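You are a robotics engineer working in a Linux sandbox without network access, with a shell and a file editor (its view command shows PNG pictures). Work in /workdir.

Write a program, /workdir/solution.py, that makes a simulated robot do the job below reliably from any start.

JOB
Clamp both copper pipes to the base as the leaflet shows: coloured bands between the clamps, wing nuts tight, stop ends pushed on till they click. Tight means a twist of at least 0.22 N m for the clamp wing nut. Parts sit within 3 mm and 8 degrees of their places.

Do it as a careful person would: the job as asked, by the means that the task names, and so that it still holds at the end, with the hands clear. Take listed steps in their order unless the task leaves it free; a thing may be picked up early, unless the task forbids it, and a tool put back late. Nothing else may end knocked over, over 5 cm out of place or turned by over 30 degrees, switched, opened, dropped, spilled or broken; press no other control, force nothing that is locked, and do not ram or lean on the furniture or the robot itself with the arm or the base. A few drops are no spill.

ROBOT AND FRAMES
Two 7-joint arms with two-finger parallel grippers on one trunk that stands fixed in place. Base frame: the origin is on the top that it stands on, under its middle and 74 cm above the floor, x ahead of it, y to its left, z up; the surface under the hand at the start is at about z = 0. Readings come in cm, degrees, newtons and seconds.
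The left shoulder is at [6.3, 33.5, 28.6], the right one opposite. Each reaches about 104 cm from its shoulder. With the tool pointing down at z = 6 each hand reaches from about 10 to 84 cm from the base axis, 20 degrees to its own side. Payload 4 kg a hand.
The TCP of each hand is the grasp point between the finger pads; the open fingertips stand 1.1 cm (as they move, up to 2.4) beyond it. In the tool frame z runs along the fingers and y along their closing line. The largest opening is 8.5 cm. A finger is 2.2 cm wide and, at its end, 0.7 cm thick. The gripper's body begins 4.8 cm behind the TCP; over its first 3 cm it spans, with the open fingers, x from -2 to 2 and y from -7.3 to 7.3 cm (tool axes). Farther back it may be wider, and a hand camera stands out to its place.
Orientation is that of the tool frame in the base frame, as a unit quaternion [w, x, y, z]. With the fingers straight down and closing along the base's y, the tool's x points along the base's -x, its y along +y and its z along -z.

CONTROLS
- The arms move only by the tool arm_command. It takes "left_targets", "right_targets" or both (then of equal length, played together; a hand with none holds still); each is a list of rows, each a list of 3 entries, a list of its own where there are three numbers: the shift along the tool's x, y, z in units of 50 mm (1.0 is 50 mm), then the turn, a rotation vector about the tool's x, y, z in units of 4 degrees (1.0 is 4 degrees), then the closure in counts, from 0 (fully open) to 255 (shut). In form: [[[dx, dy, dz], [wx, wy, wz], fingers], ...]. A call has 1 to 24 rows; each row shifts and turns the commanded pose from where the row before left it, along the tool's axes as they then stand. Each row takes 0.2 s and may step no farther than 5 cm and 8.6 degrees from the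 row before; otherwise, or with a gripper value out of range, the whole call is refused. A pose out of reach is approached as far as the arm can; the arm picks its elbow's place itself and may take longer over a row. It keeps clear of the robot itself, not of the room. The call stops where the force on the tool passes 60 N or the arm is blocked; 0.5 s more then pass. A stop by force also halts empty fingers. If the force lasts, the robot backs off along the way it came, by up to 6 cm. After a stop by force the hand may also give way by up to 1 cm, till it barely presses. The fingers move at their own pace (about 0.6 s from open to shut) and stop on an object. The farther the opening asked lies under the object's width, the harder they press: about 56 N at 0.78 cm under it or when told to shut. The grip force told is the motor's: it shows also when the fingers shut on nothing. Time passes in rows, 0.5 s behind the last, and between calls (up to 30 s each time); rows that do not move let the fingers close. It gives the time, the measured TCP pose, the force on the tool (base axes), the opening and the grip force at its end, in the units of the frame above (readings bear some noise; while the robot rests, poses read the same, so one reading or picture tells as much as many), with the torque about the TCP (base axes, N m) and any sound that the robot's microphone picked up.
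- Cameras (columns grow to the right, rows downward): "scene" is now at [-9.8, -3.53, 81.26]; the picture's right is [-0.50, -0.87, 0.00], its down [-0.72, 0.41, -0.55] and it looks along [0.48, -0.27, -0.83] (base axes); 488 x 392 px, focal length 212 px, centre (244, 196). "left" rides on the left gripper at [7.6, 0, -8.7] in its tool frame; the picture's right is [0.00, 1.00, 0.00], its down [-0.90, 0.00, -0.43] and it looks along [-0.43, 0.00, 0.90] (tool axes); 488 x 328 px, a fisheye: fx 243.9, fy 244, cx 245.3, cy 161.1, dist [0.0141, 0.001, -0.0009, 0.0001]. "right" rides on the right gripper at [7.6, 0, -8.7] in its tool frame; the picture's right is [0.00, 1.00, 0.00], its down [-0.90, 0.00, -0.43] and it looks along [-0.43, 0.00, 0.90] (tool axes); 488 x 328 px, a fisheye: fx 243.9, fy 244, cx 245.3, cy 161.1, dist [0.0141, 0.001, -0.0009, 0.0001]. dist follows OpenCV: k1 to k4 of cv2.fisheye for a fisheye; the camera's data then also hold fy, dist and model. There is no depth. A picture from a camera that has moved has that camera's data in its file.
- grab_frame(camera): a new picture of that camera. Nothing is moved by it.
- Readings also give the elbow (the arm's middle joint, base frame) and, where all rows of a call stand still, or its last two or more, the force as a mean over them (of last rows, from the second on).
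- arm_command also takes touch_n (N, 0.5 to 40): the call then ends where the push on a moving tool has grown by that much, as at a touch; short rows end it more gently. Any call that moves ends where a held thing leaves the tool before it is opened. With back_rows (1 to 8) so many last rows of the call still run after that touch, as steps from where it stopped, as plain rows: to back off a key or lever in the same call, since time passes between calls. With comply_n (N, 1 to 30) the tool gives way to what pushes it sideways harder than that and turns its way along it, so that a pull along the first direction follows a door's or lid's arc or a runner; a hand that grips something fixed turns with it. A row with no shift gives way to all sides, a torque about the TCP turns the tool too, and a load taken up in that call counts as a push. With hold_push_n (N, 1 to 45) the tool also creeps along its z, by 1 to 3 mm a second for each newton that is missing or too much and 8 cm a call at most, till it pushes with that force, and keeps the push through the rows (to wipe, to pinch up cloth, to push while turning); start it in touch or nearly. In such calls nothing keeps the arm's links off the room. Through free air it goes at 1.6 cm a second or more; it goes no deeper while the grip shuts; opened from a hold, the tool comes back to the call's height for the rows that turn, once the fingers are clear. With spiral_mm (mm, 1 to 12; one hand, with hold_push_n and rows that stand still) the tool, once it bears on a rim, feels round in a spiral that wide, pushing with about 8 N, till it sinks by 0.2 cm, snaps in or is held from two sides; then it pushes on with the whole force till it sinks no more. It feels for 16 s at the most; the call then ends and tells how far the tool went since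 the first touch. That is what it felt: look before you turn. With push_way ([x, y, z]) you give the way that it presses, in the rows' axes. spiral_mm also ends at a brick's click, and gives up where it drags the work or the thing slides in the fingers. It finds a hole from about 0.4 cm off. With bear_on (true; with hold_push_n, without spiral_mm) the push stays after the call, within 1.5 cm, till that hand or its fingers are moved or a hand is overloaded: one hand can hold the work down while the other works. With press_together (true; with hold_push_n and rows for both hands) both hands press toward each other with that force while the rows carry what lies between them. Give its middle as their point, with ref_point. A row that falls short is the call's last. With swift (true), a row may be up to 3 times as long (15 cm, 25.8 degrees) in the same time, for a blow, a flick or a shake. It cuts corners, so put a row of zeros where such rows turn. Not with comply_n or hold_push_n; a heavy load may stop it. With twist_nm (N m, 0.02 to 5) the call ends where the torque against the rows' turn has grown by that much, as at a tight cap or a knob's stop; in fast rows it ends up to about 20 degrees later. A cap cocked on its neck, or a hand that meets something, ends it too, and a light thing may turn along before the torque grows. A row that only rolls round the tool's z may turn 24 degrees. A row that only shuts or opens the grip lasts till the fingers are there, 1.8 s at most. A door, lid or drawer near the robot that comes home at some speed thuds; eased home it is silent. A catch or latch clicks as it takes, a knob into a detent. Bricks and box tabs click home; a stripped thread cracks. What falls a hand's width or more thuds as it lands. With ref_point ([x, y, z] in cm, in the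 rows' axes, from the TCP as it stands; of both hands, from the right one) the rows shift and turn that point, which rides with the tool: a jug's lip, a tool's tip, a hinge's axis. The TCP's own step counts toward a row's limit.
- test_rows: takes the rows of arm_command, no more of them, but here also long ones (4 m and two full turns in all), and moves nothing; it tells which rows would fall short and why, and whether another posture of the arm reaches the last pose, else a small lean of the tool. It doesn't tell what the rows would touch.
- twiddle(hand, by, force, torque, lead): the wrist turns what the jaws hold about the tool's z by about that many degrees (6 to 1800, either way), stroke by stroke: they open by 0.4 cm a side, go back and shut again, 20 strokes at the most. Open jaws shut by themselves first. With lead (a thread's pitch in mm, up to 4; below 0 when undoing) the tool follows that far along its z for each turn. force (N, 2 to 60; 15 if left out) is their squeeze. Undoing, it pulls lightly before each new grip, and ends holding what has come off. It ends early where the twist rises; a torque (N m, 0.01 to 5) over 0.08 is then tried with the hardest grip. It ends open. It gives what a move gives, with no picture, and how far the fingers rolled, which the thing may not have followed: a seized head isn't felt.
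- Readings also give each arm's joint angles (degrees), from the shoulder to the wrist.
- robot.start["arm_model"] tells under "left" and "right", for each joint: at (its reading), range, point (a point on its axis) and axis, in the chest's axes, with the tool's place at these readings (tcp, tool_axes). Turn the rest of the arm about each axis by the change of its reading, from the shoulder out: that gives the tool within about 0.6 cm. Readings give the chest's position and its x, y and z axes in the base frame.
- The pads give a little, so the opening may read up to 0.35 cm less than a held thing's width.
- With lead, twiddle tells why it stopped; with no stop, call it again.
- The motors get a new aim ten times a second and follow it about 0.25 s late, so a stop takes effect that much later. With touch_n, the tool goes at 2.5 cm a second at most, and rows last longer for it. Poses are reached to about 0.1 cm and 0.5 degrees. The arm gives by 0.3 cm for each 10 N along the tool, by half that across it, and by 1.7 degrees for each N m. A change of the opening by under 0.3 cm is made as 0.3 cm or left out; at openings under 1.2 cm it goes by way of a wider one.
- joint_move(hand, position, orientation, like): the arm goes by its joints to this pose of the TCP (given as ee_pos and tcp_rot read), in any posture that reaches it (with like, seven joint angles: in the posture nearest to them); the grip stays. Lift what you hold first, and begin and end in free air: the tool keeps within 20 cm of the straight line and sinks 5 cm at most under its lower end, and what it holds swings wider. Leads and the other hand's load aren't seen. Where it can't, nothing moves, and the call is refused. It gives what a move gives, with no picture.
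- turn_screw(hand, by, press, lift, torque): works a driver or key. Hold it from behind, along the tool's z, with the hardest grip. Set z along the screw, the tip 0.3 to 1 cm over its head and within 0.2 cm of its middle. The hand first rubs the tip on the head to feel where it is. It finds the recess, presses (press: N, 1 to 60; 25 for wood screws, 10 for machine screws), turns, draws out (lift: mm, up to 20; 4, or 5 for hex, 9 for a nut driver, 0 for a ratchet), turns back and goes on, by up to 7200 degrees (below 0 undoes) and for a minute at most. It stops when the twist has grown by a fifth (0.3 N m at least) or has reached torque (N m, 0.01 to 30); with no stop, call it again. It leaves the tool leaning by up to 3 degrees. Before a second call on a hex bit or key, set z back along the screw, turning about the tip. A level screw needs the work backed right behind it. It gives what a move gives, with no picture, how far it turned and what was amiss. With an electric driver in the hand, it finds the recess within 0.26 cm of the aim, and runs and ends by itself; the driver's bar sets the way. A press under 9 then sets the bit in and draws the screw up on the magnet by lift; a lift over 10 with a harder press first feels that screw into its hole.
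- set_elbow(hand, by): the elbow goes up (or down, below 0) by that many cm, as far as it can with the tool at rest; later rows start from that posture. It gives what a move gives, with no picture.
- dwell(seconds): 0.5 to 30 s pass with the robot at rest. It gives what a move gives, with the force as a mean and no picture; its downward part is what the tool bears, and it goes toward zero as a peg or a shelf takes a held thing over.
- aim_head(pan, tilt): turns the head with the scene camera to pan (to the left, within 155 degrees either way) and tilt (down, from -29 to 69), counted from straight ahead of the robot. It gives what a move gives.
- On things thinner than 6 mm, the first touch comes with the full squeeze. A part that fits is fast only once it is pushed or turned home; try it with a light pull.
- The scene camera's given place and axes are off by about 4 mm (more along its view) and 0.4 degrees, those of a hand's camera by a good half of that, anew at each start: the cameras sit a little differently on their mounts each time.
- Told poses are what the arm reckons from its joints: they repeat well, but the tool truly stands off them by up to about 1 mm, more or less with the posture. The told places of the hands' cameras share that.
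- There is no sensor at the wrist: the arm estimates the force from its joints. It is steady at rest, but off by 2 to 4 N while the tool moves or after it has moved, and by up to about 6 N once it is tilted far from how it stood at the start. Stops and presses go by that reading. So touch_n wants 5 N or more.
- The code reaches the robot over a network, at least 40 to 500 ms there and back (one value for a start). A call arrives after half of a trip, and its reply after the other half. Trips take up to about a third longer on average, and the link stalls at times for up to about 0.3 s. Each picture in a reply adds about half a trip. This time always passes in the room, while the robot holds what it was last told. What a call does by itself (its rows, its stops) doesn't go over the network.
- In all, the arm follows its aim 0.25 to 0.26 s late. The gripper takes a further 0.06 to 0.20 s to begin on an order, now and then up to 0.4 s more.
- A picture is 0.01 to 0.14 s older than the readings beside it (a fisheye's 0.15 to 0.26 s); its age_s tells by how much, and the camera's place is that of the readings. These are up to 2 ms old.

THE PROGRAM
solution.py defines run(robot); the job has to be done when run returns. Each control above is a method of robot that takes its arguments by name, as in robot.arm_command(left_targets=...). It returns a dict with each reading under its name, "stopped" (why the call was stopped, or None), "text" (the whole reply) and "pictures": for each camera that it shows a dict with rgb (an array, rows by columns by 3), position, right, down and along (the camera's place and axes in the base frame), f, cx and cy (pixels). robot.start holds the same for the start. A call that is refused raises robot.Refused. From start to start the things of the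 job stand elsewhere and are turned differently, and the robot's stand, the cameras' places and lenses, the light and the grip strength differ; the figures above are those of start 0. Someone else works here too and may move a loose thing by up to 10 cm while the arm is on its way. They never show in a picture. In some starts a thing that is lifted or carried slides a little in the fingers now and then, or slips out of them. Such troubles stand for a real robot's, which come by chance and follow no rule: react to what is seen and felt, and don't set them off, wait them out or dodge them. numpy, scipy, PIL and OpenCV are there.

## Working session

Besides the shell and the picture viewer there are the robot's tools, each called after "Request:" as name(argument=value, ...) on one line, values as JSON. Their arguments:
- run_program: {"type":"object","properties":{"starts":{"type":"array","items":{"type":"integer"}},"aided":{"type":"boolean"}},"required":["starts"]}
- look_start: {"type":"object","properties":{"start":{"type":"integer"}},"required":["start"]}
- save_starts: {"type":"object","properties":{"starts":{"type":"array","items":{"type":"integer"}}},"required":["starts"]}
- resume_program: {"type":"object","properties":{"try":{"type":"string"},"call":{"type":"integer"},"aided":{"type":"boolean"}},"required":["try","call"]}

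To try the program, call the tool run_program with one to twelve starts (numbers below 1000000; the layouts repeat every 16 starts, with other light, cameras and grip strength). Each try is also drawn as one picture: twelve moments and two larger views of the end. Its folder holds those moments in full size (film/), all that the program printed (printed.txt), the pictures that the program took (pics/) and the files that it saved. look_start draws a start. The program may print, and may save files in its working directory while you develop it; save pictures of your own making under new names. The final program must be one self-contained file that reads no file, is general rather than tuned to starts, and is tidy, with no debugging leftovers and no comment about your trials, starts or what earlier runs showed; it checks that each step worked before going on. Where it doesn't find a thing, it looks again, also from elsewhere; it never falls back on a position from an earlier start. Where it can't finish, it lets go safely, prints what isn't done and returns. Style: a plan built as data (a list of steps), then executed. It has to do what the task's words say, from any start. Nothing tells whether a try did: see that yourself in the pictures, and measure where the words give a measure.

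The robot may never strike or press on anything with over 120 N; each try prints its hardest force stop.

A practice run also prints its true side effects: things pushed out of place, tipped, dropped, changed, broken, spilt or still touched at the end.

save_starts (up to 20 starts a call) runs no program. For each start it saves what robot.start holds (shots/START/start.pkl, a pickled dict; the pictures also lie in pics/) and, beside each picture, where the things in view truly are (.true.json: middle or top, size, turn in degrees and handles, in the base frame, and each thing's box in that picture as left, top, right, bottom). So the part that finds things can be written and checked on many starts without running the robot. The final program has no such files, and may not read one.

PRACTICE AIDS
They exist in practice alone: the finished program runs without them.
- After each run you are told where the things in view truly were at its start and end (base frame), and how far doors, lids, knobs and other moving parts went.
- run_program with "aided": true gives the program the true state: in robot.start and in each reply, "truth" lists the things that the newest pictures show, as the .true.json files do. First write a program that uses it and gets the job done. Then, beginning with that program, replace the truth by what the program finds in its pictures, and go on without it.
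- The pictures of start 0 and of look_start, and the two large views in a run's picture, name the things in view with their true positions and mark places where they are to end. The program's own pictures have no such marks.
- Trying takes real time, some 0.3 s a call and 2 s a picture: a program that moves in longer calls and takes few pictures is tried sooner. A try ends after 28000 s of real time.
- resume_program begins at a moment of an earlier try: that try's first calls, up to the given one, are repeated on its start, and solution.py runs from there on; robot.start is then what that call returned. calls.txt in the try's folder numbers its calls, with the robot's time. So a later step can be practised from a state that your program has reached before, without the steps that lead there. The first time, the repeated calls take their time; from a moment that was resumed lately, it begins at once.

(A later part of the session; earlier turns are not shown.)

```bash
cd /workdir; cat src/f_bench.py
```

```text
# ---------------------------------------------------------------- what is known of the bench

FIXED = (0, 1)
SITE = np.array([5.0, 21.5])
SURE = 0.62


class Bench:
    """The base with the parts fitted to it (posed in its frame) and the loose parts.

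    `bare` maps where the table was seen free, `field` where it is sure to be: among the things that lay on it.
    """

    def __init__(self):
        self.base = None
        self.fitted = []
        self.loose = []
        self.holders = []
        self.bare = np.zeros(MAP.shape[:2], bool)
        self.field = np.zeros(MAP.shape[:2], bool)
        self.fixtures = [box(np.eye(4), (-300, -300, -50), (300, 300, 0)), box(np.eye(4), (-4, -3, 6), (8, 3, 12.5)),
                         box(pose((-1, 0, 10), (0, -7, 0)), (-3.5, -3.5, 0), (3.5, 3.5, 80))]
        self.fixtures += [box(pose((*centre, 0), Z * angle), (-r - 1, -r / 2, 0), (r + 1, r / 2, height + 2))
                          for r, centre, height in COLUMNS for angle in (0, 45, 90, 135)]

    def assembly(self, but=None):
        """The base and what is on it, as (shape, pose)."""
        return [(BASE_SHAPE, self.base)] + [(part.kind.shape, self.base @ part.pose) for part in self.fitted if part is not but]

    def in_stock(self, kind):
        return [part for part in self.loose if part.kind is kind and part.score > SURE]

    def within(self, points, half_size):
        """Whether the points lie over a rectangle about the base's middle."""
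        return (np.abs(apply(inv(self.base), points)[..., :2]) < half_size).all(-1)

    def bulky(self):
        taken = ~self.bare
        if self.base is not None:
            taken &= ~self.within(MAP, (7.5, 11.5))
        return ndimage.binary_opening(taken, np.ones((7, 7)))

    def boxes(self, but=None, assembly=True):
        def around(part, frame):
            return box(frame @ part.pose, part.kind.shape.low - 0.2, part.kind.shape.high + 0.2)

        boxes = self.fixtures + [around(part, np.eye(4)) for part in self.loose if part is not but and part.score > SURE]
        if assembly and self.base is not None:
            boxes += [box(self.base, (-5.9, -10.1, 0), (5.9, 10.1, BASE_TOP))]
            boxes += [box(self.base, (-0.5, y - 0.5, 0), (0.5, y + 0.5, STUD_TOP)) for y in (-STUD_Y, STUD_Y)]
            boxes += [around(part, self.base) for part in self.fitted]
        return boxes

    def note_fixtures(self):
        """Add the pipes' holders and the leaflet, which leans back behind the base, to what is kept clear of."""
        self.holders = [levelled(part.pose) for kind in PIPES for part in self.in_stock(kind)]
        self.fixtures += [box(holder, (-5.5, -2.4, 0), (10, 2.4, 1.1)) for holder in self.holders]
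        things = [Part(BASE, self.base)] + [part for part in self.loose if part.score > 0.8]
        self.field = Delaunay(np.vstack([part.corners[:, :2] for part in things])).find_simplex(MAP[..., :2]) >= 0
        x, y = self.base[:2, 3]
        behind = self.bulky() & (MAP[..., 0] > x + 10) & (np.abs(MAP[..., 1] - y) < 11)
        columns = np.flatnonzero(behind.any(0))
        if len(columns) > 10:
            edge = MAP[behind.argmax(0)[columns], columns]
            slope, front = np.polyfit(edge[:, 1] - y, edge[:, 0], 1)
            foot = pose((front - 1, y, 0), Z * -np.degrees(np.arctan(slope)))
            self.fixtures.append(box(foot @ turned(y=35), (0, -33, 0), (20, 33, 34)))
            self.bare |= (np.abs(apply(inv(foot), MAP)[..., :2] - (3, 0)) < (3, 33)).all(-1)

    def possible(self, part):
        """A picture tells heights poorly. The pipes lie on their holders at first, and as long as they are seen along them."""
        if part.kind not in PIPES or part.centre[2] > 1.5:
            return True
        offsets = [(inv(holder) @ part.pose)[(0, 1, 1), (3, 3, 0)] for holder in self.holders]
        return bool(offsets) and not (np.abs(offsets) < (12, 2, 0.2)).all(1).any()

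    def notice(self, view, near, within, masked=False):
        """Bring the map, and the list of loose parts within a distance of a place, up to date from a view.

        With the known parts `masked`, one that lies against them can be told from them.
        """
        known = [part for part in self.loose if masked and part.score > SURE]
        finder = Finder(view, [(TRUNK_SHAPE, np.eye(4)), *self.assembly(), *[(part.kind.shape, part.pose) for part in known]])

        def look_up(image, points):
            pixels = np.clip(np.round(view.project(points)).astype(int), 0, view.size - 1)
            return image[pixels[..., 1], pixels[..., 0]]

        wood = finder.seen & ~grown(finder.tones != WOOD, 1)
        self.bare |= look_up(wood, MAP) & (length(MAP - view.camera[:3, 3]) < 1.8 * view.camera[2, 3])
        self.loose = [part for part in self.loose if length(part.centre[:2] - near[:2]) > within
                      or look_up(wood, (part.corners + part.corners.mean(0)) / 2).mean() < 0.8]
        found = finder.parts(LOOSE_KINDS, near, within, self.possible)
        for part in found:
            rivals = [old for old in self.loose
                      if old not in known and length(old.corners.mean(0)[:2] - part.corners.mean(0)[:2]) < 2.4]
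            if all(part.score > old.score - 0.05 for old in rivals):
                self.loose = [old for old in self.loose if old not in rivals] + [part]
        return found

    def measure_base(self, view, others=()):
        others = [*others, *self.assembly()[1:]]
        spread = (0.3, 0.3, 0.1, 0, 0, 2)
        near = [(0.6, 0.15)] * 2 + [FIXED] * 3 + [(3, 1)]
        wide = [(12, 0.6)] * 2 + [FIXED] * 3 + [(24, 4)]
        level = levelled(self.base)
        base, support = track(view, BASE_SHAPE, level, near, spread, others)
        if support < 0.7:
            base = track(view, BASE_SHAPE, level, wide, spread, others)[0]
            base, support = track(view, BASE_SHAPE, base, near, spread, others)
        if support < 0.7:
            raise Mishap('the base is not seen where it was')
        self.base = base

    def free_spots(self, part, shoulder):
        """Places on the bare table, clear of the job's site and handy for an arm, the best first."""
        taken = (~self.bare & (length(MAP - part.centre) > 4)) | self.within(MAP, SITE + (2, 1))
        for other in self.loose:
            if other is not part:
                taken[cell_of(np.array(other.spheres()))] = True
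        room = ndimage.distance_transform_edt(~taken)
        size = length(part.corners - part.centre).max()
        cost = (np.abs(length(MAP[..., :2] - shoulder[:2]) - 42) + 0.2 * length(MAP - self.base[:3, 3])
                + 0.5 * length(MAP - part.centre) - 3 * np.minimum(room, size + 7))
        cost[(room < size + 3) | ~self.field] = np.inf
        spots = []
        while len(spots) < 2 and np.isfinite(cost.min()):
            spots.append(MAP[np.unravel_index(cost.argmin(), cost.shape)])
            cost[length(MAP - spots[-1]) < 12] = np.inf
        return spots
```

```bash
cd /workdir; cat src/g_handle.py
```

```text
# ---------------------------------------------------------------- fetching and carrying parts

FACING_BACK = turned(x=180)
CARRY_HEIGHT = 10.0


@dataclass
class Move:
    """One pick and place: the part's pose as it is taken, and as it is let go.

    `way_out` is a slide before it is lifted. `rest` is the pose that it comes to on the table in the end,
    or None if it goes to its place on the base.
    """
    arm: Arm
    grasp: Grasp
    start: np.ndarray
    posture: np.ndarray
    way_out: np.ndarray
    end: np.ndarray
    rest: np.ndarray = None


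def gape(width):
    """The opening with which a thing of this width is approached and left."""
    return min(8.5, width + 1.4)


def viewpoint(tool):
    """Where the hand looks at a part from before it takes it."""
    return tool @ pose((1.5, 0, -8))


def overhead(tool, kind, frame):
    """The tool's pose when the part that it holds at `frame` has been lifted to the height for carrying."""
    return raised(tool, CARRY_HEIGHT - apply(frame, kind.shape.corners)[:, 2].min())


class Handler:
    """Moves the arms about the bench, finds parts and brings them to where they can be fitted.

    `missing` lists parts to be looked for, `fumbled` the tool's poses at which taking a part has failed.
    """

    def __init__(self, robot):
        self.link = Link(robot)
        self.arms = [Arm(self.link, name) for name in ('left', 'right')]
        self.bench = Bench()
        self.missing, self.fumbled = [], []
        self.parking = {}
        for arm in self.arms:
            tool = pose((28, 62 * arm.side, 30)) @ FACING_BACK
            postures = arm.chain.postures(tool[None])[0]
            self.parking[arm] = tool, postures[np.abs(postures[:, (2, 4)]).sum(1).argmin()]

    def other(self, arm):
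        return self.arms[1 - self.arms.index(arm)]

    def room(self, arm, parked=False, **choice):
        """The arm's room, with the other arm as it stands or as it will when parked."""
        other = self.other(arm)
        centres, radii = other.chain.spheres(self.parking[other][1] if parked else other.joints, [8.5])
        return Room(self.bench.boxes(**choice), self.bench.bulky(), (centres[0], radii))

    def park(self, arm):
        if length(arm.tool[:3, 3] - self.parking[arm][0][:3, 3]) > 3:
            arm.travel(*self.parking[arm], self.room(arm))

    def go(self, arm, ways, opening=None, roll=0.0, bias=0.0):
        """Travel to the beginning of the easiest of the ways; returns its index."""
        costs, postures = arm.ease(ways, self.room(arm, assembly=False), [opening or arm.opening], roll)
        best = np.argmin(costs + bias)
        if np.isinf(costs[best]):
            raise Mishap(f'a place is out of reach of the {arm.name} arm')
        arm.travel(ways[best][0], postures[best], self.room(arm))
        return best

    def handiest(self, ways):
        """The arm that does best on these ways, with the other one parked."""
        arm = min(self.arms, key=lambda arm: arm.ease(ways, self.room(arm, True, assembly=False), [8.5])[0].min()
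                  + 0.5 * length(ways[0][0][:3, 3] - arm.chain.points[1]))
        self.park(self.other(arm))
        return arm

    # ---- looking

    def survey(self, arm, round_):
        """Views of one arm's half of the bench; each round takes them from elsewhere."""
        self.park(self.other(arm))
        arm.grip(8.5)
        stations = ((22, 60), (27, 36), (25, 12), (45, 12), (45, 36), (42, 60))
        shift, height, heading = (((0, 0), 30, 0), ((5, -10), 22, 90), ((2, 8), 24, -90))[round_]
        for x, y in np.add(stations, shift):
            try:
                self.go(arm, [[pose((x, y * arm.side, height), Z * heading * arm.side) @ FACING_BACK]])
            except Mishap:
                continue
            yield arm.look()

    def take_in(self, view, masked=False):
        self.bench.notice(view, view.on_level(view.centre - (0, 50), 0), 0.75 * view.camera[2, 3], masked)

    def calibrate(self, arm):
        """Find how the hand's camera sits, from views of the base between which only the wrist rolls."""
        self.park(self.other(arm))
        self.go(arm, [[pose(self.bench.base[:3, 3] + 15 * Z) @ FACING_BACK]])
        tool, posture, views = arm.tool, arm.joints, []
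        for roll in np.array([110, 0, -110]) * (1 if posture[6] > 0 else -1):
            arm.swing(tool @ turned(z=arm.chain.spin * (roll - posture[6])), np.r_[posture[:6], roll])
            views.append(arm.look())
        self.bench.measure_base(views[1])
        base = self.bench.base
        for reaches in ((10, 7, 4), (3, 2, 1.5), (1.5, 1.5)):
            base = levelled(base)
            outlines = [Outline(view, BASE_SHAPE, base) for view in views]
            change = fit(outlines, base, (1, 1, 0, 0.5, 0.5, 3, 0.3, 0.3, 1, 0.5, 0.5, 0.1), reaches=reaches)
            base, mount = nudged(base, change), inv(views[0].told) @ views[0].camera @ pose(change[6:9], change[9:])
            for view in views:
                view.camera = view.told @ mount
        if min(outline.support(base) for outline in outlines) < 0.7:
            raise Mishap('the views of the base do not agree')
        arm.mount, self.bench.base = mount, base

    def look_around(self):
        """Find the base, set the cameras right by it and list the loose parts."""
        for round_ in range(3):
            views = [(arm, view) for arm in self.arms for view in self.survey(arm, round_)]
            bases = [base for _, view in views for base in Finder(view).parts([BASE], view.camera[:3, 3], 45)]
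            if any(base.score > 0.75 for base in bases):
                break
        else:
            raise Mishap('the base is not to be found')
        self.bench = Bench()
        self.bench.base = max(bases, key=lambda base: base.score).pose
        for arm in self.arms[::-1]:
            self.calibrate(arm)
        for arm, view in views:
            view.camera = view.told @ arm.mount
            self.take_in(view)
        self.bench.note_fixtures()

    def views_of(self, place, distance=20):
        """Views of a place on the table from three sides."""
        stances = grid((0, 30, -30), (0, 25, -25, 45))
        for heading in (0, 120, -120):
            ways = [[pose((*place[:2], 0), Z * (heading + change)) @ FACING_BACK @ turned(y=lean) @ pose((-3, 0, -distance))]
                    for change, lean in stances]
            try:
                arm = self.handiest(ways)
                arm.grip(8.5)
                self.go(arm, ways, bias=np.abs(stances).sum(1))
            except Mishap:
                continue
            yield arm.look()

    def search(self, kind, views):
        """Take in the views till one more part of this kind is known. Tells whether one is."""
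        known = len(self.bench.in_stock(kind))
        for view in views:
            for masked in (False, True):
                self.take_in(view, masked)
                if len(self.bench.in_stock(kind)) > known:
                    return True
        return False

    def find_missing(self):
        while self.missing:
            part = self.missing.pop()
            self.search(part.kind, self.views_of(part.centre))

    # ---- planning

    def holds(self, kind, frames, way, but, step=None):
        """Cost and posture of holding a part at each of the frames, by arm and grasp.

        `way` makes the tool's poses from its pose at the part and the part's.
        """
        costs = np.full((len(frames), 2, len(kind.grasps)), np.inf)
        postures = np.zeros(costs.shape + (7,))
        rooms = [self.room(arm, True, but=but, assembly=step is None) for arm in self.arms]
        for width in {grasp.width for grasp in kind.grasps}:
            pairs = [(f, g) for f, frame in enumerate(frames) for g, grasp in enumerate(kind.grasps)
                     if grasp.width == width and (grasp.final or not step)
                     and frame[2] @ grasp.tool[:, 2] < -0.55 and abs(frame[2] @ grasp.tool[:, 1]) < 0.35]
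            if not pairs:
                continue
            tools = np.array([frames[f] @ kind.grasps[g].tool for f, g in pairs])
            ways = [way(tool, frames[f]) for tool, (f, _) in zip(tools, pairs)]
            f, g = np.transpose(pairs)
            fumbles = sum((apart(tools, tool)[0] < 2.5) & (np.abs(tools[:, :, 1] @ tool[:, 1]) > 0.9) for tool in self.fumbled)
            for a, (arm, room) in enumerate(zip(self.arms, rooms)):
                cost, postures[f, a, g] = arm.ease(ways, room, (width, gape(width)), step.roll if step else 0)
                costs[f, a, g] = (cost + 0.5 * length(tools[:, :3, 3] - arm.chain.points[1])
                                  + np.where(fumbles < 3, 200 * fumbles, np.inf))
                if step:
                    costs[f, a, g] += step.penalty(arm, tools, self.bench.base)
        return costs, postures

    def plan(self, part, step=None, staged=True):
        """The first move that brings the part toward the step's place (without a step: to a free spot), and its cost."""
        kind = part.kind

        def taking(frames, out=np.eye(4)):
            frames = [frame @ symmetry for frame in frames for symmetry in kind.symmetries]
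            costs, postures = self.holds(kind, frames, lambda tool, at: [viewpoint(tool), tool, overhead(out @ tool, kind, at)], part)
            return (costs + [grasp.penalty for grasp in kind.grasps]).reshape(-1, len(kind.symmetries), *costs.shape[1:]), postures

        def first_move(ends, rests, remaining):
            total = start[0][:, None] + remaining[None]
            s, e, a, g = np.unravel_index(total.argmin(), total.shape)
            frame = part.pose @ kind.symmetries[s]
            return Move(self.arms[a], kind.grasps[g], frame, postures[s, a, g], way_out, ends[e], rests[e]), total.min()

        way_out = self.room(self.arms[0], True, but=part).way_out(part)
        start, postures = taking([part.pose], way_out)
        if np.isinf(start.min()):
            return None, np.inf
        places, placing = [], np.zeros((0,) + start.shape[2:])
        best = None, np.inf
        if step:
            places = [self.bench.base @ place for place in step.places]
            placing = self.holds(kind, places, lambda tool, at: step.way(tool, at, self.bench.base), part, step)[0]
            best = first_move(places, [None] * len(places), placing)
            if best[1] < 300 or not staged:
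                return best

        stances = [(rest, rest) for rest in (kind.rests if step else [part.nearest_rest()])] + list(kind.tipping)
        arms = sorted(self.arms, key=lambda arm: start[0, :, self.arms.index(arm)].min())
        spots = [self.bench.free_spots(part, arm.chain.points[1]) for arm in arms]
        for spot in [spot for pair in itertools.zip_longest(*spots) for spot in pair if spot is not None]:
            stages = [(pose(spot, Z * heading) @ stance, pose(spot, Z * heading) @ rest)
                      for heading in range(0, 360, 45) for stance, rest in stances]
            ends, rests = zip(*stages)
            leaving = self.holds(kind, ends, lambda tool, at: [overhead(tool, kind, at), tool], part)[0] + 150
            remaining = leaving
            if step:
                retaking, remaining = taking(rests)[0].min(1), leaving + np.inf
                for _ in range(3):
                    onward = np.concatenate([placing, remaining]).min(0)
                    remaining = leaving + (retaking + onward).min((1, 2), keepdims=True)
            best = min(best, first_move(ends, rests, remaining), key=lambda pair: pair[1])
            if np.isfinite(best[1]):
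                break
        return best

    def choose(self, step):
        """The loose part that is best for the step."""
        bench, kind = self.bench, step.kind
        self.find_missing()
        if not bench.in_stock(kind):
            doubtful = sorted((part for part in bench.loose if part.kind is kind), key=lambda part: -part.score)[:3]
            views = [self.views_of(part.centre) for part in doubtful] + [self.survey(arm, i) for i in range(3) for arm in self.arms]
            if not self.search(kind, itertools.chain(*views)):
                raise Mishap(f'no {kind.name} is to be found')
        up = (bench.base @ step.places[0])[2, :3]

        def cost(part):
            direct = self.plan(part, step, staged=False)[1]
            return (min(direct, 400 + 100 * length(part.pose[2, :3] - up)) + 2000 * max(0, 0.75 - part.score)
                    - 60 * bench.within(part.corners, SITE).any())

        parts = bench.in_stock(kind)
        return min(parts, key=cost) if len(parts) > 1 else parts[0]

    # ---- moving parts

    def inspect(self, arm, part):
        """Look at a part from close by; returns it as it is now. If its tones don't show it well, its edges may."""
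        bench, view = self.bench, arm.look()
        bench.loose = [other for other in bench.loose if other is not part]
        for masked in (False, True):
            found = [new for new in bench.notice(view, part.centre, 14, masked) if new.kind is part.kind and new.score > SURE - 0.1]
            if found:
                break
        if not any(new.score > 0.7 and length(new.centre - part.centre) < 1.5 for new in found):
            ranges = [(0.9, 0.15)] * 2 + [FIXED] * 3 + [(9, 3)]
            frame, support = track(view, part.kind.shape, part.pose, ranges, ON_TABLE, bench.assembly(), np.eye(4))
            found = [Part(part.kind, frame, 0.7)] if support > 0.85 else found
        if not found:
            self.missing.append(part)
            arm.fail(arm.tool, f'the {part.kind.name} is not seen where it was')
        new = min(found, key=lambda new: length(new.centre - part.centre))
        if part.kind is CAP and not facing(view, new.pose) and new.pose[:3, 0] @ part.pose[:3, 0] < 0:
            new.pose = new.pose @ REVERSED
        bench.loose = [other for other in bench.loose if length(other.centre - new.centre) > 1.5] + [new]
        return new

    def approach(self, move):
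        arm = move.arm
        self.park(self.other(arm))
        arm.grip(gape(move.grasp.width))
        arm.travel(viewpoint(move.start @ move.grasp.tool), move.posture, self.room(arm))

    def pushes(self, part):
        """Ways for the shut fingers to push a part over free table, each with the part's pose after it and a cost."""
        spheres, room = np.array(part.spheres()), self.room(self.arms[0], True, but=part)
        for heading, far in grid(range(0, 360, 20), (5, 12)):
            frame = pose(spheres[:, :3].mean(0) * (1, 1, 0), Z * heading)
            slides = pose(np.outer((0, far / 2, far), frame[:3, 1]))
            passed = apply(slides[1:], spheres[:, :3] * (1, 1, 0) + Z)
            if room.gaps(passed).min() < 0.9 or not self.bench.bare[cell_of(passed[-1].mean(0))]:
                continue
            across, along, _ = apply(inv(frame), spheres[:, :3]).T
            behind = (along - spheres[:, 3])[np.abs(across) < 3].min() - 0.7
            for height, lean, half_turn in grid((0.3, 1.1), (0, 35, -35), (0, 180)):
                if height + 0.5 < part.corners[:, 2].max():
                    tips = frame @ pose((0, behind, height + abs(lean) / 55), Y * lean)
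                    tool = tips @ pose(Z * tip_reach(0), Z * half_turn) @ DOWN
                    yield ([raised(tool, 8), *slides @ tool], pose((far - 1) * frame[:3, 1]) @ part.pose,
                           10 * far + 40 * height + 2 * abs(lean))

    def nudge(self, part):
        """Push a part that the fingers cannot get round to where it is easier to take."""
        total = np.array([np.inf])
        if pushes := list(self.pushes(part)):
            ways, ends, costs = zip(*pushes)
            taking = self.holds(part.kind, ends, lambda tool, at: [viewpoint(tool), tool], part)[0].min((1, 2))
            pushing, postures = zip(*[arm.ease(ways, self.room(arm, True, but=part), [0]) for arm in self.arms])
            total = pushing + taking + costs
        if np.isinf(total.min()):
            part.score = min(part.score, SURE + 0.01)
            raise Mishap(f'the {part.kind.name} cannot be taken as it lies')
        a, best = np.unravel_index(total.argmin(), total.shape)
        arm, (above, first, _, last) = self.arms[a], ways[best]
        self.park(self.other(arm))
        arm.grip(0)
        arm.travel(above, postures[a][best], self.room(arm))
        if arm.touch(first, 8):
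            arm.fail(first, f'the fingers find no room behind the {part.kind.name}')
        arm.touch(last, 12)
        arm.move(raised(arm.tool, 8))
        part.pose = ends[best]

    def take(self, part, step=None):
        """Take a loose part and lift it. Returns the move for which it was taken."""
        for attempt in range(6):
            move, cost = self.plan(part, step)
            if np.isinf(cost):
                if attempt:
                    self.nudge(part)
                stances = grid(range(0, 360, 45), (0, 25, -25, 45))
                ways = [[pose(part.centre, Z * heading) @ turned(y=lean) @ DOWN @ pose(Z * -13)] for heading, lean in stances]
                arm = self.handiest(ways)
                arm.grip(8.5)
                self.go(arm, ways, bias=np.abs(stances[:, 1]))
                part = self.inspect(arm, part)
                continue
            self.approach(move)
            part = self.inspect(move.arm, part)
            for frame in part.pose @ np.array(part.kind.symmetries):
                if np.less(apart(frame, move.start), (0.8, 8)).all():
                    self.fumbled.append(frame @ move.grasp.tool)
                    self.grab(move.arm, part, frame, move.grasp)
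                    self.fumbled.pop()
                    if move.way_out[2, 3]:
                        move.arm.move(move.way_out @ move.arm.tool, pace=0.7)
                    else:
                        move.arm.origin = frame
                    self.lift(move.arm)
                    return move
        raise Mishap(f'the {part.kind.name} looks different each time')

    def grab(self, arm, part, frame, grasp):
        tool = frame @ grasp.tool
        arm.move(tool @ pose(Z * -3.5))
        if arm.touch(tool, 12, pace=0.5):
            arm.fail(tool, f'the fingers met something on their way to the {part.kind.name}')
        arm.settle(tool, 0.07)
        arm.grip(grasp.width - 0.9)
        if not -0.45 < arm.opening - grasp.width < 0.25:
            arm.fail(tool, f'the fingers did not close on the {part.kind.name} as they should')
        arm.held, arm.grasp, arm.origin, arm.lost = Part(part.kind, inv(arm.tool) @ frame), grasp, None, False
        self.bench.loose = [other for other in self.bench.loose if other is not part]

    def lift(self, arm):
        arm.move(overhead(arm.tool, arm.held.kind, arm.tool @ arm.held.pose))

    def measure_held(self, arm, view):
        """Find how the part sits in the fingers now. It counts as having slid only if that fits clearly better."""
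        shape, frame = arm.held.kind.shape, view.tool @ arm.held.pose
        sight = inv(view.tool)[:3, :3] @ (frame - view.camera)[:3, 3]
        sight_axes = view.tool @ turned(y=np.degrees(np.arctan2(sight[0], sight[2])))
        steady = track(view, shape, frame, [FIXED] * 6, (0.2, 0.1, 0, 0, 0, 1), axes=sight_axes)
        if arm.held.kind is CAP and facing(view, steady[0]) < 0:
            arm.held.pose, arm.origin = arm.held.pose @ REVERSED, None
            raise Mishap('the stop end is held the wrong way round')
        ranges = [(2.4 if arm.held.kind in PIPES else 1.0, 0.12), (0.2, 0.1), (1.0, 0.12), FIXED, (20, 4), FIXED]
        slid = track(view, shape, frame, ranges, (0.2, 0.1, 0.2, 1, 3, 1), axes=view.tool)
        frame, support = slid if slid[1] > steady[1] + 0.07 else steady
        if support < 0.5:
            raise Mishap(f'the {arm.held.kind.name} is not seen in the fingers as it should be')
        arm.held.pose = inv(view.tool) @ frame

    def set_down(self, arm, ends, rests):
        """Put the held part on the table at the easiest of these poses."""
        kind, width = arm.held.kind, arm.grasp.width
        tools = [end @ inv(arm.held.pose) for end in ends]
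        best = self.go(arm, [[overhead(tool, kind, end), raised(tool, 0.5)] for tool, end in zip(tools, ends)], gape(width))
        arm.move(raised(tools[best], 2))
        if not arm.touch(raised(tools[best], -0.8), 6, pace=0.25):
            self.bench.field &= length(MAP - ends[best][:3, 3]) > 10
            raise Mishap(f'there is nothing under the {kind.name} to put it on')
        self.let_go(arm, gape(width))
        self.bench.loose.append(Part(kind, rests[best], 0.7))
        return self.bench.loose[-1]

    def let_go(self, arm, opening):
        arm.held = None
        arm.grip(opening)
        arm.move(raised(arm.tool, 8))

    def put_back(self, arm):
        """Put the held part back where it lay, or else on a free spot."""
        part = Part(arm.held.kind, arm.tool @ arm.held.pose)
        elsewhere = [pose(spot, Z * heading) @ part.nearest_rest()
                     for spot in self.bench.free_spots(part, arm.chain.points[1]) for heading in range(0, 360, 30)]
        for ends in ([] if arm.origin is None else [arm.origin], elsewhere):
            if arm.held and ends:
                with contextlib.suppress(Mishap):
                    self.set_down(arm, ends, ends)
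        if arm.held:
            arm.touch(raised(arm.tool, -arm.tool[2, 3]), 6)
            self.give_up(arm)

    def give_up(self, arm):
        """Leave the held part where it is; it will be looked for later."""
        self.missing.append(Part(arm.held.kind, arm.tool @ arm.held.pose))
        self.let_go(arm, gape(arm.grasp.width))

    def recover(self):
        """After a mishap: lift the hands clear and put down what they still hold."""
        for arm in self.arms:
            if arm.held and (arm.lost or arm.opening < arm.grasp.width - 0.6):
                self.missing.append(Part(arm.held.kind, arm.tool @ arm.held.pose))
                arm.held = None
            with contextlib.suppress(Mishap):
                if not arm.held and arm.tool[2, 3] < 12:
                    arm.grip(min(8.5, arm.opening + 1.2))
                high = raised(arm.tool, max(0.1, 14 - arm.tool[2, 3]))
                if arm.touch(high, 9 if arm.held else 25, pace=0.25) and arm.held:
                    self.give_up(arm)
                arm.lift_elbow(55)
        for arm in self.arms:
            if arm.held:
                with contextlib.suppress(Mishap):
                    self.put_back(arm)
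```

```bash
cd /workdir; cat src/e_arm.py
```

```text
# ---------------------------------------------------------------- arms and their room

class Mishap(Exception):
    """Something did not go as planned; the step may be tried again."""


class Refusal(Mishap):
    """The robot would not do as told."""


class Setback(Mishap):
    """What the step before has done did not last."""


class Chain:
    """An arm's kinematics, for stacks of postures."""

    def __init__(self, model, chest):
        self.zero = np.array(model['at'], float)
        self.low, self.high = np.array(model['range'], float).T
        self.points = np.array(model['point']) + chest
        self.axes = unit(model['axis'])
        self.skews = np.array([np.cross(np.eye(3), axis) for axis in self.axes])
        self.tool = pose(np.array(model['tcp']) + chest, turn_of(np.transpose(model['tool_axes'])))
        self.spin = np.sign(self.axes[6] @ self.tool[:3, 2])

    def forward(self, postures):
        """The joints' points and axes and the tool's pose."""
        angles = np.radians(np.atleast_2d(postures) - self.zero)[:, :, None, None]
        frame = np.tile(np.eye(4), (len(angles), 1, 1))
        points, axes = np.empty((2, len(angles), 7, 3))
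        for i, skew in enumerate(self.skews):
            rotation = frame[:, :3, :3]
            points[:, i], axes[:, i] = rotation @ self.points[i] + frame[:, :3, 3], rotation @ self.axes[i]
            rotation = rotation @ (np.eye(3) + np.sin(angles[:, i]) * skew + (1 - np.cos(angles[:, i])) * (skew @ skew))
            frame[:, :3, :3], frame[:, :3, 3] = rotation, points[:, i] - rotation @ self.points[i]
        return points, axes, frame @ self.tool

    def solve(self, goals, postures, swing=1.0, rounds=8):
        """Postures near the given ones that reach the goals, and which of them do."""
        postures = np.array(postures, float)
        weights = np.array([1, 1, swing, 1, 1, 1, 1])[:, None]
        for _ in range(rounds):
            points, axes, tools = self.forward(postures)
            error = np.hstack([(goals[:, :3, 3] - tools[:, :3, 3]) / 30, np.radians(turn_of(goals @ inv(tools)))])
            rates = np.concatenate([np.cross(axes, tools[:, None, :3, 3] - points) / 30, axes], 2)
            damping = (1e-5 + 0.05 * length(error) ** 2)[:, None, None] * np.eye(6)
            matrix = np.swapaxes(rates, 1, 2) @ (rates * weights) + damping
            postures += np.degrees((rates * weights) @ np.linalg.solve(matrix, error[..., None]))[..., 0]
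        return postures, length(error) < 2e-3

    def postures(self, goals):
        """Elbow-up postures for the goals, each with the index of its goal."""
        seeds = grid(range(len(goals)), (0, -25, 25, -50, 50, -80, 80), (-60, 60))
        index, swing, roll = seeds[:, 0].astype(int), seeds[:, 1], seeds[:, 2]
        goals = goals[index]
        wrist = goals[:, :3, 3] - length(self.tool[:3, 3] - self.points[5]) * goals[:, :3, 2] - self.points[1]
        postures = np.tile([0.0, 35, 0, 100, 0, 50, 0], (len(goals), 1))
        postures[:, 0] = np.sign(self.axes[0, 2]) * np.degrees(np.arctan2(wrist[:, 1], wrist[:, 0])) + swing / 2
        postures[:, 2], postures[:, 4] = swing, roll
        rest = inv(self.forward(postures)[2]) @ goals
        postures[:, 6] = self.spin * np.degrees(np.arctan2(rest[:, 1, 0] - rest[:, 0, 1], rest[:, 0, 0] + rest[:, 1, 1]))
        postures, reached = self.solve(goals, postures, swing=0.02, rounds=22)
        flipped = postures * (1, 1, 1, 1, 1, -1, 1) + (0, 0, 0, 0, 180, 0, 180)
        postures, index = wrap(np.vstack([postures, flipped])), np.tile(index, 2)
        keep = np.flatnonzero(np.tile(reached, 2) & (self.margin(postures) > 3))
        keep = keep[np.unique(np.c_[index, postures[:, (2, 5)] // 12][keep], axis=0, return_index=True)[1]]
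        return postures[keep], index[keep]

    def margin(self, postures):
        return np.minimum(postures - self.low, self.high - postures).min(-1)

    def spheres(self, postures, openings, load=()):
        """Centres and radii of spheres round the hand, its load, the forearm and (the last four) the upper arm."""
        hand = [(0, 0, -8.8, 4), (0, 0, -12, 4.2), (7.8, 0, -9.8, 2.4), (-4.6, 0, -13.5, 2.8),
                (5.5, -2.8, -15.5, 2.8), (5.5, 2.8, -15.5, 2.8), (0, 0, -17, 5), (0, 0, -23, 5)]
        for opening, side in itertools.product(openings, (-1, 1)):
            y, z = opening / 2, tip_reach(opening)
            hand += [(x, side * (y + 0.38), z - back, 0.4) for x in (-0.6, 0.6) for back in (0.4, 1.5, 2.6)]
            hand += [(0, side * (y + 1.4), z - 5, 1.6), (0, side * (2.3 + 0.7 * y), -5.4, 2.4)]
        hand = np.array(hand + list(load))
        points, _, tools = self.forward(postures)
        blend = np.array([[0, 0, 0, 1], [0, 1 / 3, 0, 2 / 3], [0, 2 / 3, 0, 1 / 3], [0, 1, 0, 0],
                          [0.2, 0.8, 0, 0], [0.4, 0.6, 0, 0], [0.58, 0.42, 0, 0]])
        centres = np.concatenate([apply(tools, hand[:, :3]), blend @ points[:, (1, 3, 4, 5)]], 1)
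        return centres, np.r_[hand[:, 3], 6.2, 5.5, 5.5, 7, 6, 5.5, 5.5]


MAP = np.stack(np.meshgrid(np.arange(-20.0, 100), np.arange(-110.0, 111), [0.0], indexing='ij'), -1)[:, :, 0]
BULKY_HEIGHT = 7.0


def cell_of(points):
    cells = np.clip(np.round(points[..., :2] - MAP[0, 0, :2]), 0, np.subtract(MAP.shape[:2], 1)).astype(int)
    return cells[..., 0], cells[..., 1]


def box(frame, low, high):
    low, high = np.array(low, float), np.array(high, float)
    return frame @ pose((low + high) / 2), (high - low) / 2


class Room:
    """What an arm has to keep clear of: boxes (pose, half size), bulky things on a map and the other arm's spheres."""

    def __init__(self, boxes, bulky, other):
        self.boxes = [(frame[None, :3, 3], inv(frame), half) for frame, half in boxes]
        self.to_bulky = ndimage.distance_transform_edt(~bulky) - 0.5
        self.other = other

    def gaps(self, centres):
        """How far each point is from the nearest thing."""
        points = centres.reshape(-1, 3)
        gaps = np.hypot(self.to_bulky[cell_of(points)], np.maximum(points[:, 2] - BULKY_HEIGHT, 0))
        gaps = np.minimum(gaps, (cdist(self.other[0], points) - self.other[1][:, None]).min(0) - 2)
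        for middle, into, half in self.boxes:
            near = np.flatnonzero(cdist(middle, points)[0] < length(half) + 10)
            beyond = np.abs(apply(into, points[near])) - half
            gaps[near] = np.minimum(gaps[near], length(np.maximum(beyond, 0)) + np.minimum(beyond.max(1), 0))
        return gaps.reshape(centres.shape[:-1])

    def way_out(self, part):
        """The shortest slide over the table (as a pose) that takes a part out from under whatever hangs over it."""
        shape, steps = part.kind.shape, np.arange(-8, 9)
        points = apply(part.pose, grid(*np.linspace(shape.low, shape.high, 5).T))
        shaft = np.vstack([points * (1, 1, 0) + Z * (points[:, 2].max() + rise) for rise in range(11)])
        for shift in sorted(grid(steps, steps, [0]), key=length):
            if self.gaps(shaft + shift).min() > (0.7 if shift.any() else 0.1):
                return pose(shift + 0.15 * Z * shift.any())
        return np.eye(4)

    def clearance(self, centres, radii):
        """The smallest gap for each posture's spheres."""
        gaps = self.gaps(centres)
        own = length(centres[:, :-7, None] - centres[:, None, -3:]) - radii[-3:] - 1
        gaps[:, :-7] = np.minimum(gaps[:, :-7], own.min(-1))
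        return (gaps - radii).min(1)


class Link:
    """The robot with its newest readings and what it has heard."""

    def __init__(self, robot):
        self.robot = robot
        self.readings = dict(robot.start)
        self.heard = ''

    def call(self, control, **arguments):
        try:
            reply = getattr(self.robot, control)(**arguments)
        except self.robot.Refused as refusal:
            raise Refusal(str(refusal))
        self.readings.update(reply)
        self.heard += str(reply.get('heard') or '')
        return reply


class Arm:
    """One arm with its gripper and camera.

    `held` is the part in its fingers, posed in the tool frame, and `origin` where it lay.
    `shunned` lists poses at which the arm has failed.
    """

    def __init__(self, link, name):
        self.link, self.name = link, name
        self.chain = Chain(link.readings['arm_model'][name], np.array(link.readings['chest position']))
        self.side = np.sign(self.chain.points[0, 1])
        self.mount = np.eye(4)
        self.closure = 0
        self.held = self.grasp = self.origin = None
        self.lost = False
        self.shunned = []

    def read(self, what):
        return np.array(self.link.readings[f'{self.name}_{what}'], float)

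    @property
    def tool(self):
        rotation = Rotation.from_quat(np.roll(self.read('tcp_rot'), -1))
        return pose(self.read('ee_pos'), np.degrees(rotation.as_rotvec()))

    @property
    def joints(self):
        return self.read('joint angles')

    @property
    def opening(self):
        return float(self.read('opening'))

    @property
    def twist(self):
        """The torque on the tool about the vertical."""
        return float(self.read('ft_torque')[2])

    def send(self, control, guarded=False, **arguments):
        """Give an order. Returns the reply; an unforeseen stop or a lost load is a mishap."""
        reply = self.link.call(control, **arguments)
        reason = reply.get('stopped')
        dropped = 'left the tool' in str(reason)
        self.lost |= dropped
        if dropped or (reason and not guarded):
            raise Mishap(reason)
        return reply

    def fail(self, goal, reason):
        self.shunned.append(goal)
        raise Mishap(reason)

    def play(self, steps, **guards):
        """Play steps (shift, turn) in the tool's axes, 0.2 s each. Returns the last reply."""
        rows = [[list(np.divide(shift, 5.0)), list(np.divide(turn, 4.0)), self.closure] for shift, turn in steps]
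        for first in range(0, len(rows), 24):
            reply = self.send('arm_command', bool(guards), **{f'{self.name}_targets': rows[first:first + 24]}, **guards)
            if reply.get('stopped'):
                break
        return reply

    def move(self, goal, pace=2.5, rest=0, **guards):
        """Move the tool straight to the goal, `pace` cm a step at most."""
        change = inv(self.tool) @ goal
        shift, turn = change[:3, 3], turn_of(change)
        count = int(max(length(shift) / pace, length(turn) / 7)) + 1
        steps = [(shift @ pose(turn=turn * i / count)[:3, :3] / count, turn / count) for i in range(count)]
        return self.play(steps + [(0 * X, 0 * X)] * rest, **guards)

    def touch(self, goal, force, pace=0.4):
        """Move toward the goal till something is touched. Tells whether something was."""
        return bool(self.move(goal, pace, touch_n=force).get('stopped'))

    def settle(self, goal, tolerance=0.04):
        """Move to the goal and correct what is left over."""
        for _ in range(5):
            self.move(goal, rest=2)
            distance, angle = apart(self.tool, goal)
            if distance < tolerance and angle < 0.6:
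                return
        if distance > 0.3 or angle > 2:
            self.fail(goal, 'the arm falls short of its aim')

    def roll(self, angle, pace, advance=0.0, **guards):
        """Turn the tool about its axis, `pace` degrees a step at most, and advance it along that axis."""
        count = int(np.ceil(abs(angle) / pace))
        return self.play([(Z * advance / count, Z * angle / count)] * count, **guards)

    def lift_elbow(self, height):
        """Bring an elbow that has sunk back up to this height."""
        if height - self.read('elbow')[2] > 4:
            self.send('set_elbow', True, hand=self.name, by=float(height - self.read('elbow')[2]))

    def grip(self, opening):
        self.closure = int(np.clip(round((8.5 - opening) * 30), 0, 255))
        self.play([(0 * X, 0 * X)])

    def wait(self, seconds):
        self.link.call('dwell', seconds=seconds)

    def look(self):
        self.wait(0.6)
        picture = self.link.call('grab_frame', camera=self.name)['pictures'][self.name]
        return View(picture, self.tool, self.opening, self.mount)

    def ease(self, ways, room, openings, roll=0.0):
        """For each way (a pose to travel to, then poses to move through): its cost and the posture to begin with.

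        `roll` is a turn about the tool's axis for which the wrist has to have room at the end.
        """
        chain = self.chain
        ways, copies = np.unique(np.round(ways, 5) + 0.0, axis=0, return_inverse=True)
        first, index = chain.postures(ways[:, 0])
        cost = (np.abs(first) @ (0, 0, 0.3, 0, 0.2, 0, 0.05) + 0.15 * np.abs(first - self.joints).max(1)
                + 40 * (first[:, 5] < 0) + 20 * np.maximum(0, np.abs(first[:, 0]) - 95))
        for goal in self.shunned:
            distance, angle = apart(ways.reshape(-1, 4, 4), goal)
            cost += 400 * ((distance < 3) & (angle < 10)).reshape(len(ways), -1).any(1)[index]
        postures, strain = first.copy(), np.zeros(len(first))
        for goals in np.swapaxes(ways, 0, 1):
            rows = np.flatnonzero(np.isfinite(strain))
            if not len(rows):
                break
            postures[rows], reached = chain.solve(goals[index[rows]], postures[rows], rounds=5)
            now = postures[rows]
            margin = np.minimum(chain.margin(now), np.abs(now[:, (3, 5)]).min(1) - 5)
            margin = np.minimum(margin, chain.margin(now + chain.spin * roll * np.eye(7)[6]))
            gap = room.clearance(*chain.spheres(now, openings))
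            extra = 4 * np.maximum(0, 18 - margin) + 2000 * np.maximum(0, -gap)
            strain[rows] = np.maximum(strain[rows], np.where(reached & (margin > 3) & (gap > -0.4), extra, np.inf))
        costs, best = np.full(len(ways), np.inf), np.zeros((len(ways), 7))
        for row in np.argsort(-(cost + strain)):
            costs[index[row]], best[index[row]] = cost[row] + strain[row], first[row]
        return costs[copies.ravel()], best[copies.ravel()]

    def path(self, goal, room):
        """Postures from the present one to the goal, straight lines between which keep clear of the room.

        Routes grow from both ends toward the same random postures till two of them meet.
        """
        start, chance = self.joints, np.random.default_rng(0)
        load = self.held.spheres() if self.held else ()

        def gaps(postures):
            return room.clearance(*self.chain.spheres(postures, [self.opening], load))

        def advance(here, there):
            """The last free posture on the line from here to there."""
            line = np.linspace(here, there, int(np.abs(there - here).max() // 3) + 3)
            near_ends = ends + cdist(line, [start, goal], 'chebyshev') / 25
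            free = (self.chain.margin(line) > 0) & (gaps(line) > np.minimum(2.0, near_ends.min(1) - 0.6))
            return line[np.argmin([*free[1:], False])]

        def shortened(route):
            far = next(i for i in range(len(route) - 1, 0, -1) if i == 1 or (advance(route[0], route[i]) == route[i]).all())
            return [route[0], route[-1]] if far == len(route) - 1 else [route[0], *shortened(route[far:])]

        ends = gaps(np.array([start, goal]))
        trees = [[start]], [[goal]]
        for size in np.linspace(0, 1, 1500) ** 0.4:
            via = start + chance.random() * (goal - start) + size * chance.normal((0, -15, 0, 0, 0, 0, 0), (30, 22, 15, 30, 22, 38, 60))
            for tree in trees:
                route = tree[np.argmin(length([route[-1] for route in tree] - via))]
                tree.append([*route, advance(route[-1], via)])
            if (trees[0][-1][-1] == trees[1][-1][-1]).all():
                return shortened(trees[0][-1] + trees[1][-1][-2::-1])
        self.fail(self.chain.forward(goal)[2][0], 'no free way for the arm')

    def travel(self, goal, posture, room):
        """Go through free air to the goal, in the given posture."""
        if np.abs(posture - self.joints).max() < 6:
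            self.move(goal)
            return
        route = self.path(posture, room)
        stops = [stop for a, b in zip(route, route[1:])
                 for stop in np.linspace(a, b, int(np.abs(b - a)[:6].max() / 45) + 2)[1:]]
        for stop, tool in zip(stops, [*self.chain.forward(stops)[2][:-1], goal]):
            self.swing(tool, stop)

    def swing(self, goal, posture):
        orientation = np.roll(Rotation.from_matrix(goal[:3, :3]).as_quat(), 1)
        try:
            self.send('joint_move', hand=self.name, position=goal[:3, 3].tolist(), orientation=orientation.tolist(),
                      like=posture.tolist())
        except Refusal as refusal:
            if np.abs(posture - self.joints).max() < 12:
                self.fail(goal, str(refusal))
            middle = (posture + self.joints) / 2
            self.swing(self.chain.forward(middle)[2][0], middle)
            self.swing(goal, posture)
```

```bash
cd /workdir; ls; cat tr.py | head -40; cat sm.sh; cat dev/log.py; cat build.py
```

```text
build.py
cl.py
crop.py
dev
e1.py
ed.py
keep
mont.py
pic.py
pics
runs
shots
sm.sh
solution.py
src
start0
tr.py
up.py
v
import sys,re,os
# tr.py RUN [first call] [last call] : compact trace
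L=open(f'/workdir/runs/{sys.argv[1]}/trace.txt').read().split('\n'); a,b=(list(map(int,sys.argv[2:4]))+[0,99999][len(sys.argv[2:4]):])
n=0
for l in L:
    m=re.match(r'\s*(\d+)\s+([\d.]+) (.*)',l)
    if m: n=int(m.group(1)); l=m.group(1)+' '+m.group(3).strip()
    if a<=n<=b and not ('force on the tool changed' in l and 'arm_command' in l and not re.search('snap|click|thud',l)):
        if not re.search(os.environ.get('G',''),l): continue
        print(re.sub(r'\b0\.','.',re.sub(r'(\d)\.0\b',r'\1',l)).replace(', ',' ').replace('measure_','').replace('<run_path>.Mishap: ','').strip()[:230])
# sm.sh RUN : short summary of every start of a run
for d in runs/$1_*; do r=$(basename $d); echo "== $r $(tail -1 $d/printed.txt | cut -c1-60)"; G="${2:-RECOVER|GIVE|shove|draw_up|REFUSED|thud|crack}" python3 tr.py $r | sed "s/\['run' 'action'/[/; s/'//g" | cut -c1-${3:-170}; done


# ---- development only: logging
import pickle, time, sys, base64, zlib, traceback
REPLIES = []; STATES = {}; OUT = open('trace.txt', 'w'); CALLS = [0]; NOW = {}
def trace(*a):
    print(f"{CALLS[0]:4d} {NOW.get('t', 0):6.1f}", *a, file=OUT); OUT.flush()
def rnd(v, n=2): return (np.round(np.asarray(v, float), n) + 0).tolist()
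def pz(T): return f'{rnd(T[:3, 3])}{rnd(turn_of(T), 0)}'
def dz(A, B): return f'{rnd(B[:3, 3] - A[:3, 3])}{rnd(turn_of(B @ inv(A)), 1)}'
_call = Link.call
def logged_call(self, control, **k):
    CALLS[0] += 1
    try: r = _call(self, control, **k)
    except Refusal as e:
        REPLIES.append((control, k, str(e))); trace('   REFUSED', control, str(e)[:200]); raise
    NOW.update(r)
    REPLIES.append((control, k, {**r, 'pictures': {c: {a: b for a, b in p.items() if a != 'rgb'} for c, p in (r.get('pictures') or {}).items()}}))
    if r.get('stopped') or r.get('heard'): trace('   *', control, str(r.get('stopped'))[:70], r.get('heard') or '')
    return r
Link.call = logged_call
def hook(cls, name, before=None, after=None):
    f = getattr(cls, name)
    def g(*a, **k):
        t = time.process_time(); b = before(*a, **k) if before else None
        r = f(*a, **k)
        s = after(r, b, *a, **k) if after else None
        t = time.process_time() - t
        if s: trace(' ', name, s, f'cpu {t:.0f}' if t > 3 else '')
        return r
    setattr(cls, name, g)
def part_text(p): return f'{p.kind.name.split()[-1]} {rnd(p.centre, 1)} up{rnd(p.pose[2, :3], 1)} {p.score:.2f}'
def true_near(word, at):
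    T = [t for t in NOW.get('truth') or [] if word in t['name']]
    if not T: return ''
    t = min(T, key=lambda t: length(np.subtract(t['centre'], at[:3, 3])))
    return f"TRUE {t['centre']} {t['yaw']} {t['tilt']}"
def word(kind): return {'red pipe': 'red b', 'blue pipe': 'blue b', 'stop end': 'stop'}.get(kind.name, kind.name.split()[-1])
SUPPORT = [0]
_track = track
def track(*a, **k):
    r = _track(*a, **k); SUPPORT[0] = round(r[1], 2); return r
hook(Handler, 'look_around', after=lambda r, b, s: f'base {pz(s.bench.base)} mounts {[pz(a.mount) for a in s.arms]}\n      ' + '\n      '.join(part_text(p) for p in s.bench.loose))
hook(Handler, 'choose', after=lambda r, b, *a: part_text(r))
hook(Handler, 'inspect', after=lambda r, b, s, arm, p: f'{arm.name} {part_text(r)} moved {rnd(apart(r.pose, p.pose), 1)} {true_near(word(r.kind), r.pose)}')
hook(Handler, 'take', after=lambda m, b, *a: f'{m.arm.name} lean {np.degrees(np.arccos(-(m.start @ m.grasp.tool)[2, 2].clip(-1, 1))):.0f} open {m.arm.opening} q{rnd(m.arm.joints, 0)} ' + ('final' if m.rest is None else f'stage {rnd(m.end[:3, 3], 0)}'))
hook(Handler, 'measure_held', before=lambda s, arm, v: arm.held.pose, after=lambda r, b, s, arm, v: f'{dz(b, arm.held.pose)} s{SUPPORT[0]} at {rnd((v.tool @ arm.held.pose)[:3, 3])} {true_near(word(arm.held.kind), v.tool @ arm.held.pose)}')
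hook(Bench, 'measure_base', before=lambda s, *a: s.base, after=lambda r, b, s, *a: f'{dz(b, s.base)} s{SUPPORT[0]} at {rnd(s.base[:3, 3])}')
hook(Handler, 'set_down', after=lambda r, *a: part_text(r))
hook(Handler, 'search', after=lambda r, b, s, kind, v: f'{kind.name} {r}')
hook(Handler, 'recover', before=lambda s: trace('  RECOVER', traceback.format_exc().strip().split('\n')[-1], [l.split(' in ')[-1] for l in traceback.format_exc().split('\n') if 'File' in l and ' in g' != l[-5:]]))
hook(Job, 'measure_fitted', before=lambda s, v, p, *a, **k: p.pose, after=lambda r, b, s, v, p, *a, **k: f'{r} {dz(b, p.pose)} s{SUPPORT[0]} {true_near(word(p.kind), s.bench.base @ p.pose)}')
hook(Job, 'line_up', after=lambda r, b, *a: NOW.update(aimed=r[1]))
hook(Job, 'feel_in', after=lambda r, b, s, st, *a, **k: f'{dz(NOW["aimed"], st.arm.tool)} F{rnd(st.arm.read("wrist_force"), 0)} q{rnd(st.arm.joints, 0)}')
hook(Handler, 'nudge', before=lambda s, p: p.pose, after=lambda r, b, s, p: f'{part_text(p)} by {dz(b, p.pose)}')
hook(Job, 'reseat', after=lambda *a: 'done')
hook(Handler, 'lift', after=lambda r, b, s, arm: None)
hook(Job, 'draw_up', before=lambda *a: len(REPLIES), after=lambda r, b, s, a, free: f'{r} free {free} ' + ' '.join(f"{x[2][a.name + '_ft_torque'][2]}" for x in REPLIES[b:]) + f' o{a.opening} q{rnd(a.joints, 0)}')
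hook(Job, 'touch_end', after=lambda r, b, s, arm, *a: f'{pz(arm.tool)} F{rnd(arm.read("wrist_force"), 0)} q{rnd(arm.joints, 0)}')
hook(Job, 'shove', before=lambda *a: len(REPLIES), after=lambda r, b, s, arm, way, limit: f'{s.clicked()} ' + ' '.join(f"{x[2][arm.name + '_ee_pos'][1]:.1f}:{x[2][arm.name + '_wrist_force'][1]:.0f}/{x[2][s.other(arm).name + '_wrist_force'][1]:.0f}" for x in REPLIES[b:] if arm.name + '_targets' in x[1]))
KINDS = {k.name: k for k in LOOSE_KINDS}
def dump(job):
    b = job.bench; P = lambda L: [(p.kind.name, p.pose.copy(), p.score) for p in L]
    return dict(call=CALLS[0], heard=job.link.heard, base=b.base, fitted=P(b.fitted), loose=P(b.loose), bare=np.packbits(b.bare), field=np.packbits(b.field), holders=b.holders, fixtures=b.fixtures, mounts=[a.mount for a in job.arms], closures=[a.closure for a in job.arms])
def restore(job, s):
    b = job.bench; P = lambda L: [Part(KINDS[k], T, c) for k, T, c in L]
    b.base, b.fitted, b.loose, b.fixtures = s['base'], P(s['fitted']), P(s['loose']), s['fixtures']
    job.link.heard = s.get('heard', ''); b.holders = s.get('holders') or [f @ pose((-2.25, 0, -.55)) for f, h in b.fixtures if abs(h[0] - 7.75) < .01]
    b.bare = np.unpackbits(s['bare'])[:b.bare.size].reshape(b.bare.shape) > 0
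    b.field = np.unpackbits(s['field'])[:b.bare.size].reshape(b.bare.shape) > 0 if 'field' in s else (MAP[..., 0] > 12) & (MAP[..., 0] < 45) & (abs(MAP[..., 1] - b.base[1, 3]) < 35)
    for a, m, c in zip(job.arms, s['mounts'], s['closures']): a.mount, a.closure = m, c
RESUME = None; STOP = None
_make_plan, _run = make_plan, run
def make_plan():
    plan = _make_plan()
    for i, step in enumerate(plan):
        def action(job, st, i=i, f=step.action):
            NOW['job'] = job
            if RESUME and i == RESUME['step'] and i not in STATES: restore(job, RESUME)
            STATES.setdefault(i, dict(dump(job), step=i)); trace(f'STEP {i}', st.text, f'cpu {time.process_time():.0f}')
            f(job, st)
        step.action = action
    return plan[RESUME['step'] if RESUME else 0:STOP]
def run(robot):
    if RESUME: robot.start = {**RESUME['start'], **robot.start}
    start = {k: v for k, v in robot.start.items() if k != 'pictures'}
    try: _run(robot)
    finally:
        trace('END', f'cpu {time.process_time():.0f}')
        pickle.dump(dict(start=start, replies=REPLIES, states=STATES, resume=RESUME), open('log.pkl', 'wb'))
_recover = Handler.recover; FAILS = [0]
def counted_recover(self):
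    FAILS[0] += 1
    if FAILS[0] > MAX_FAILS: trace('GIVE UP', traceback.format_exc().strip().split('\n')[-1]); raise SystemExit
    _recover(self)
MAX_FAILS = 6
Handler.recover = counted_recover
_run2 = run
def run(robot):
    try: _run2(robot)
    except SystemExit: print('dev: gave up')
# build.py [final] | [stop=N] [from=RUN:STEP] [extra.py ...]
import sys, glob, pickle, base64, zlib
src = ''.join(open(f).read() for f in sorted(glob.glob('/workdir/src/[a-z]_*.py')))
args = sys.argv[1:]
if 'final' not in args:
    src += open('/workdir/dev/log.py').read()
    for a in args:
        if a.startswith('stop='): src += f'STOP = {a[5:]}\n'
        elif a.startswith('from='):
            run, step = a[5:].split(':'); L = pickle.load(open(f'/workdir/runs/{run}/log.pkl', 'rb')); s = L['states'][int(step)]
            s['start'] = {k: v for k, v in L['start'].items() if k != 'truth'}
            before = L['resume']['total'] if L['resume'] else 0
            s['total'] = before + s['call']
            print('resume at call', s['total'], 't', L['replies'][s['call'] - 1][2].get('t'))
            src += f'RESUME = pickle.loads(zlib.decompress(base64.b64decode({base64.b64encode(zlib.compress(pickle.dumps(s)))!r})))\n'
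        else: src += open(a).read()
open('/workdir/solution.py', 'w').write(src); compile(src, 'solution.py', 'exec'); print(len(src.split('\n')), 'lines')
```

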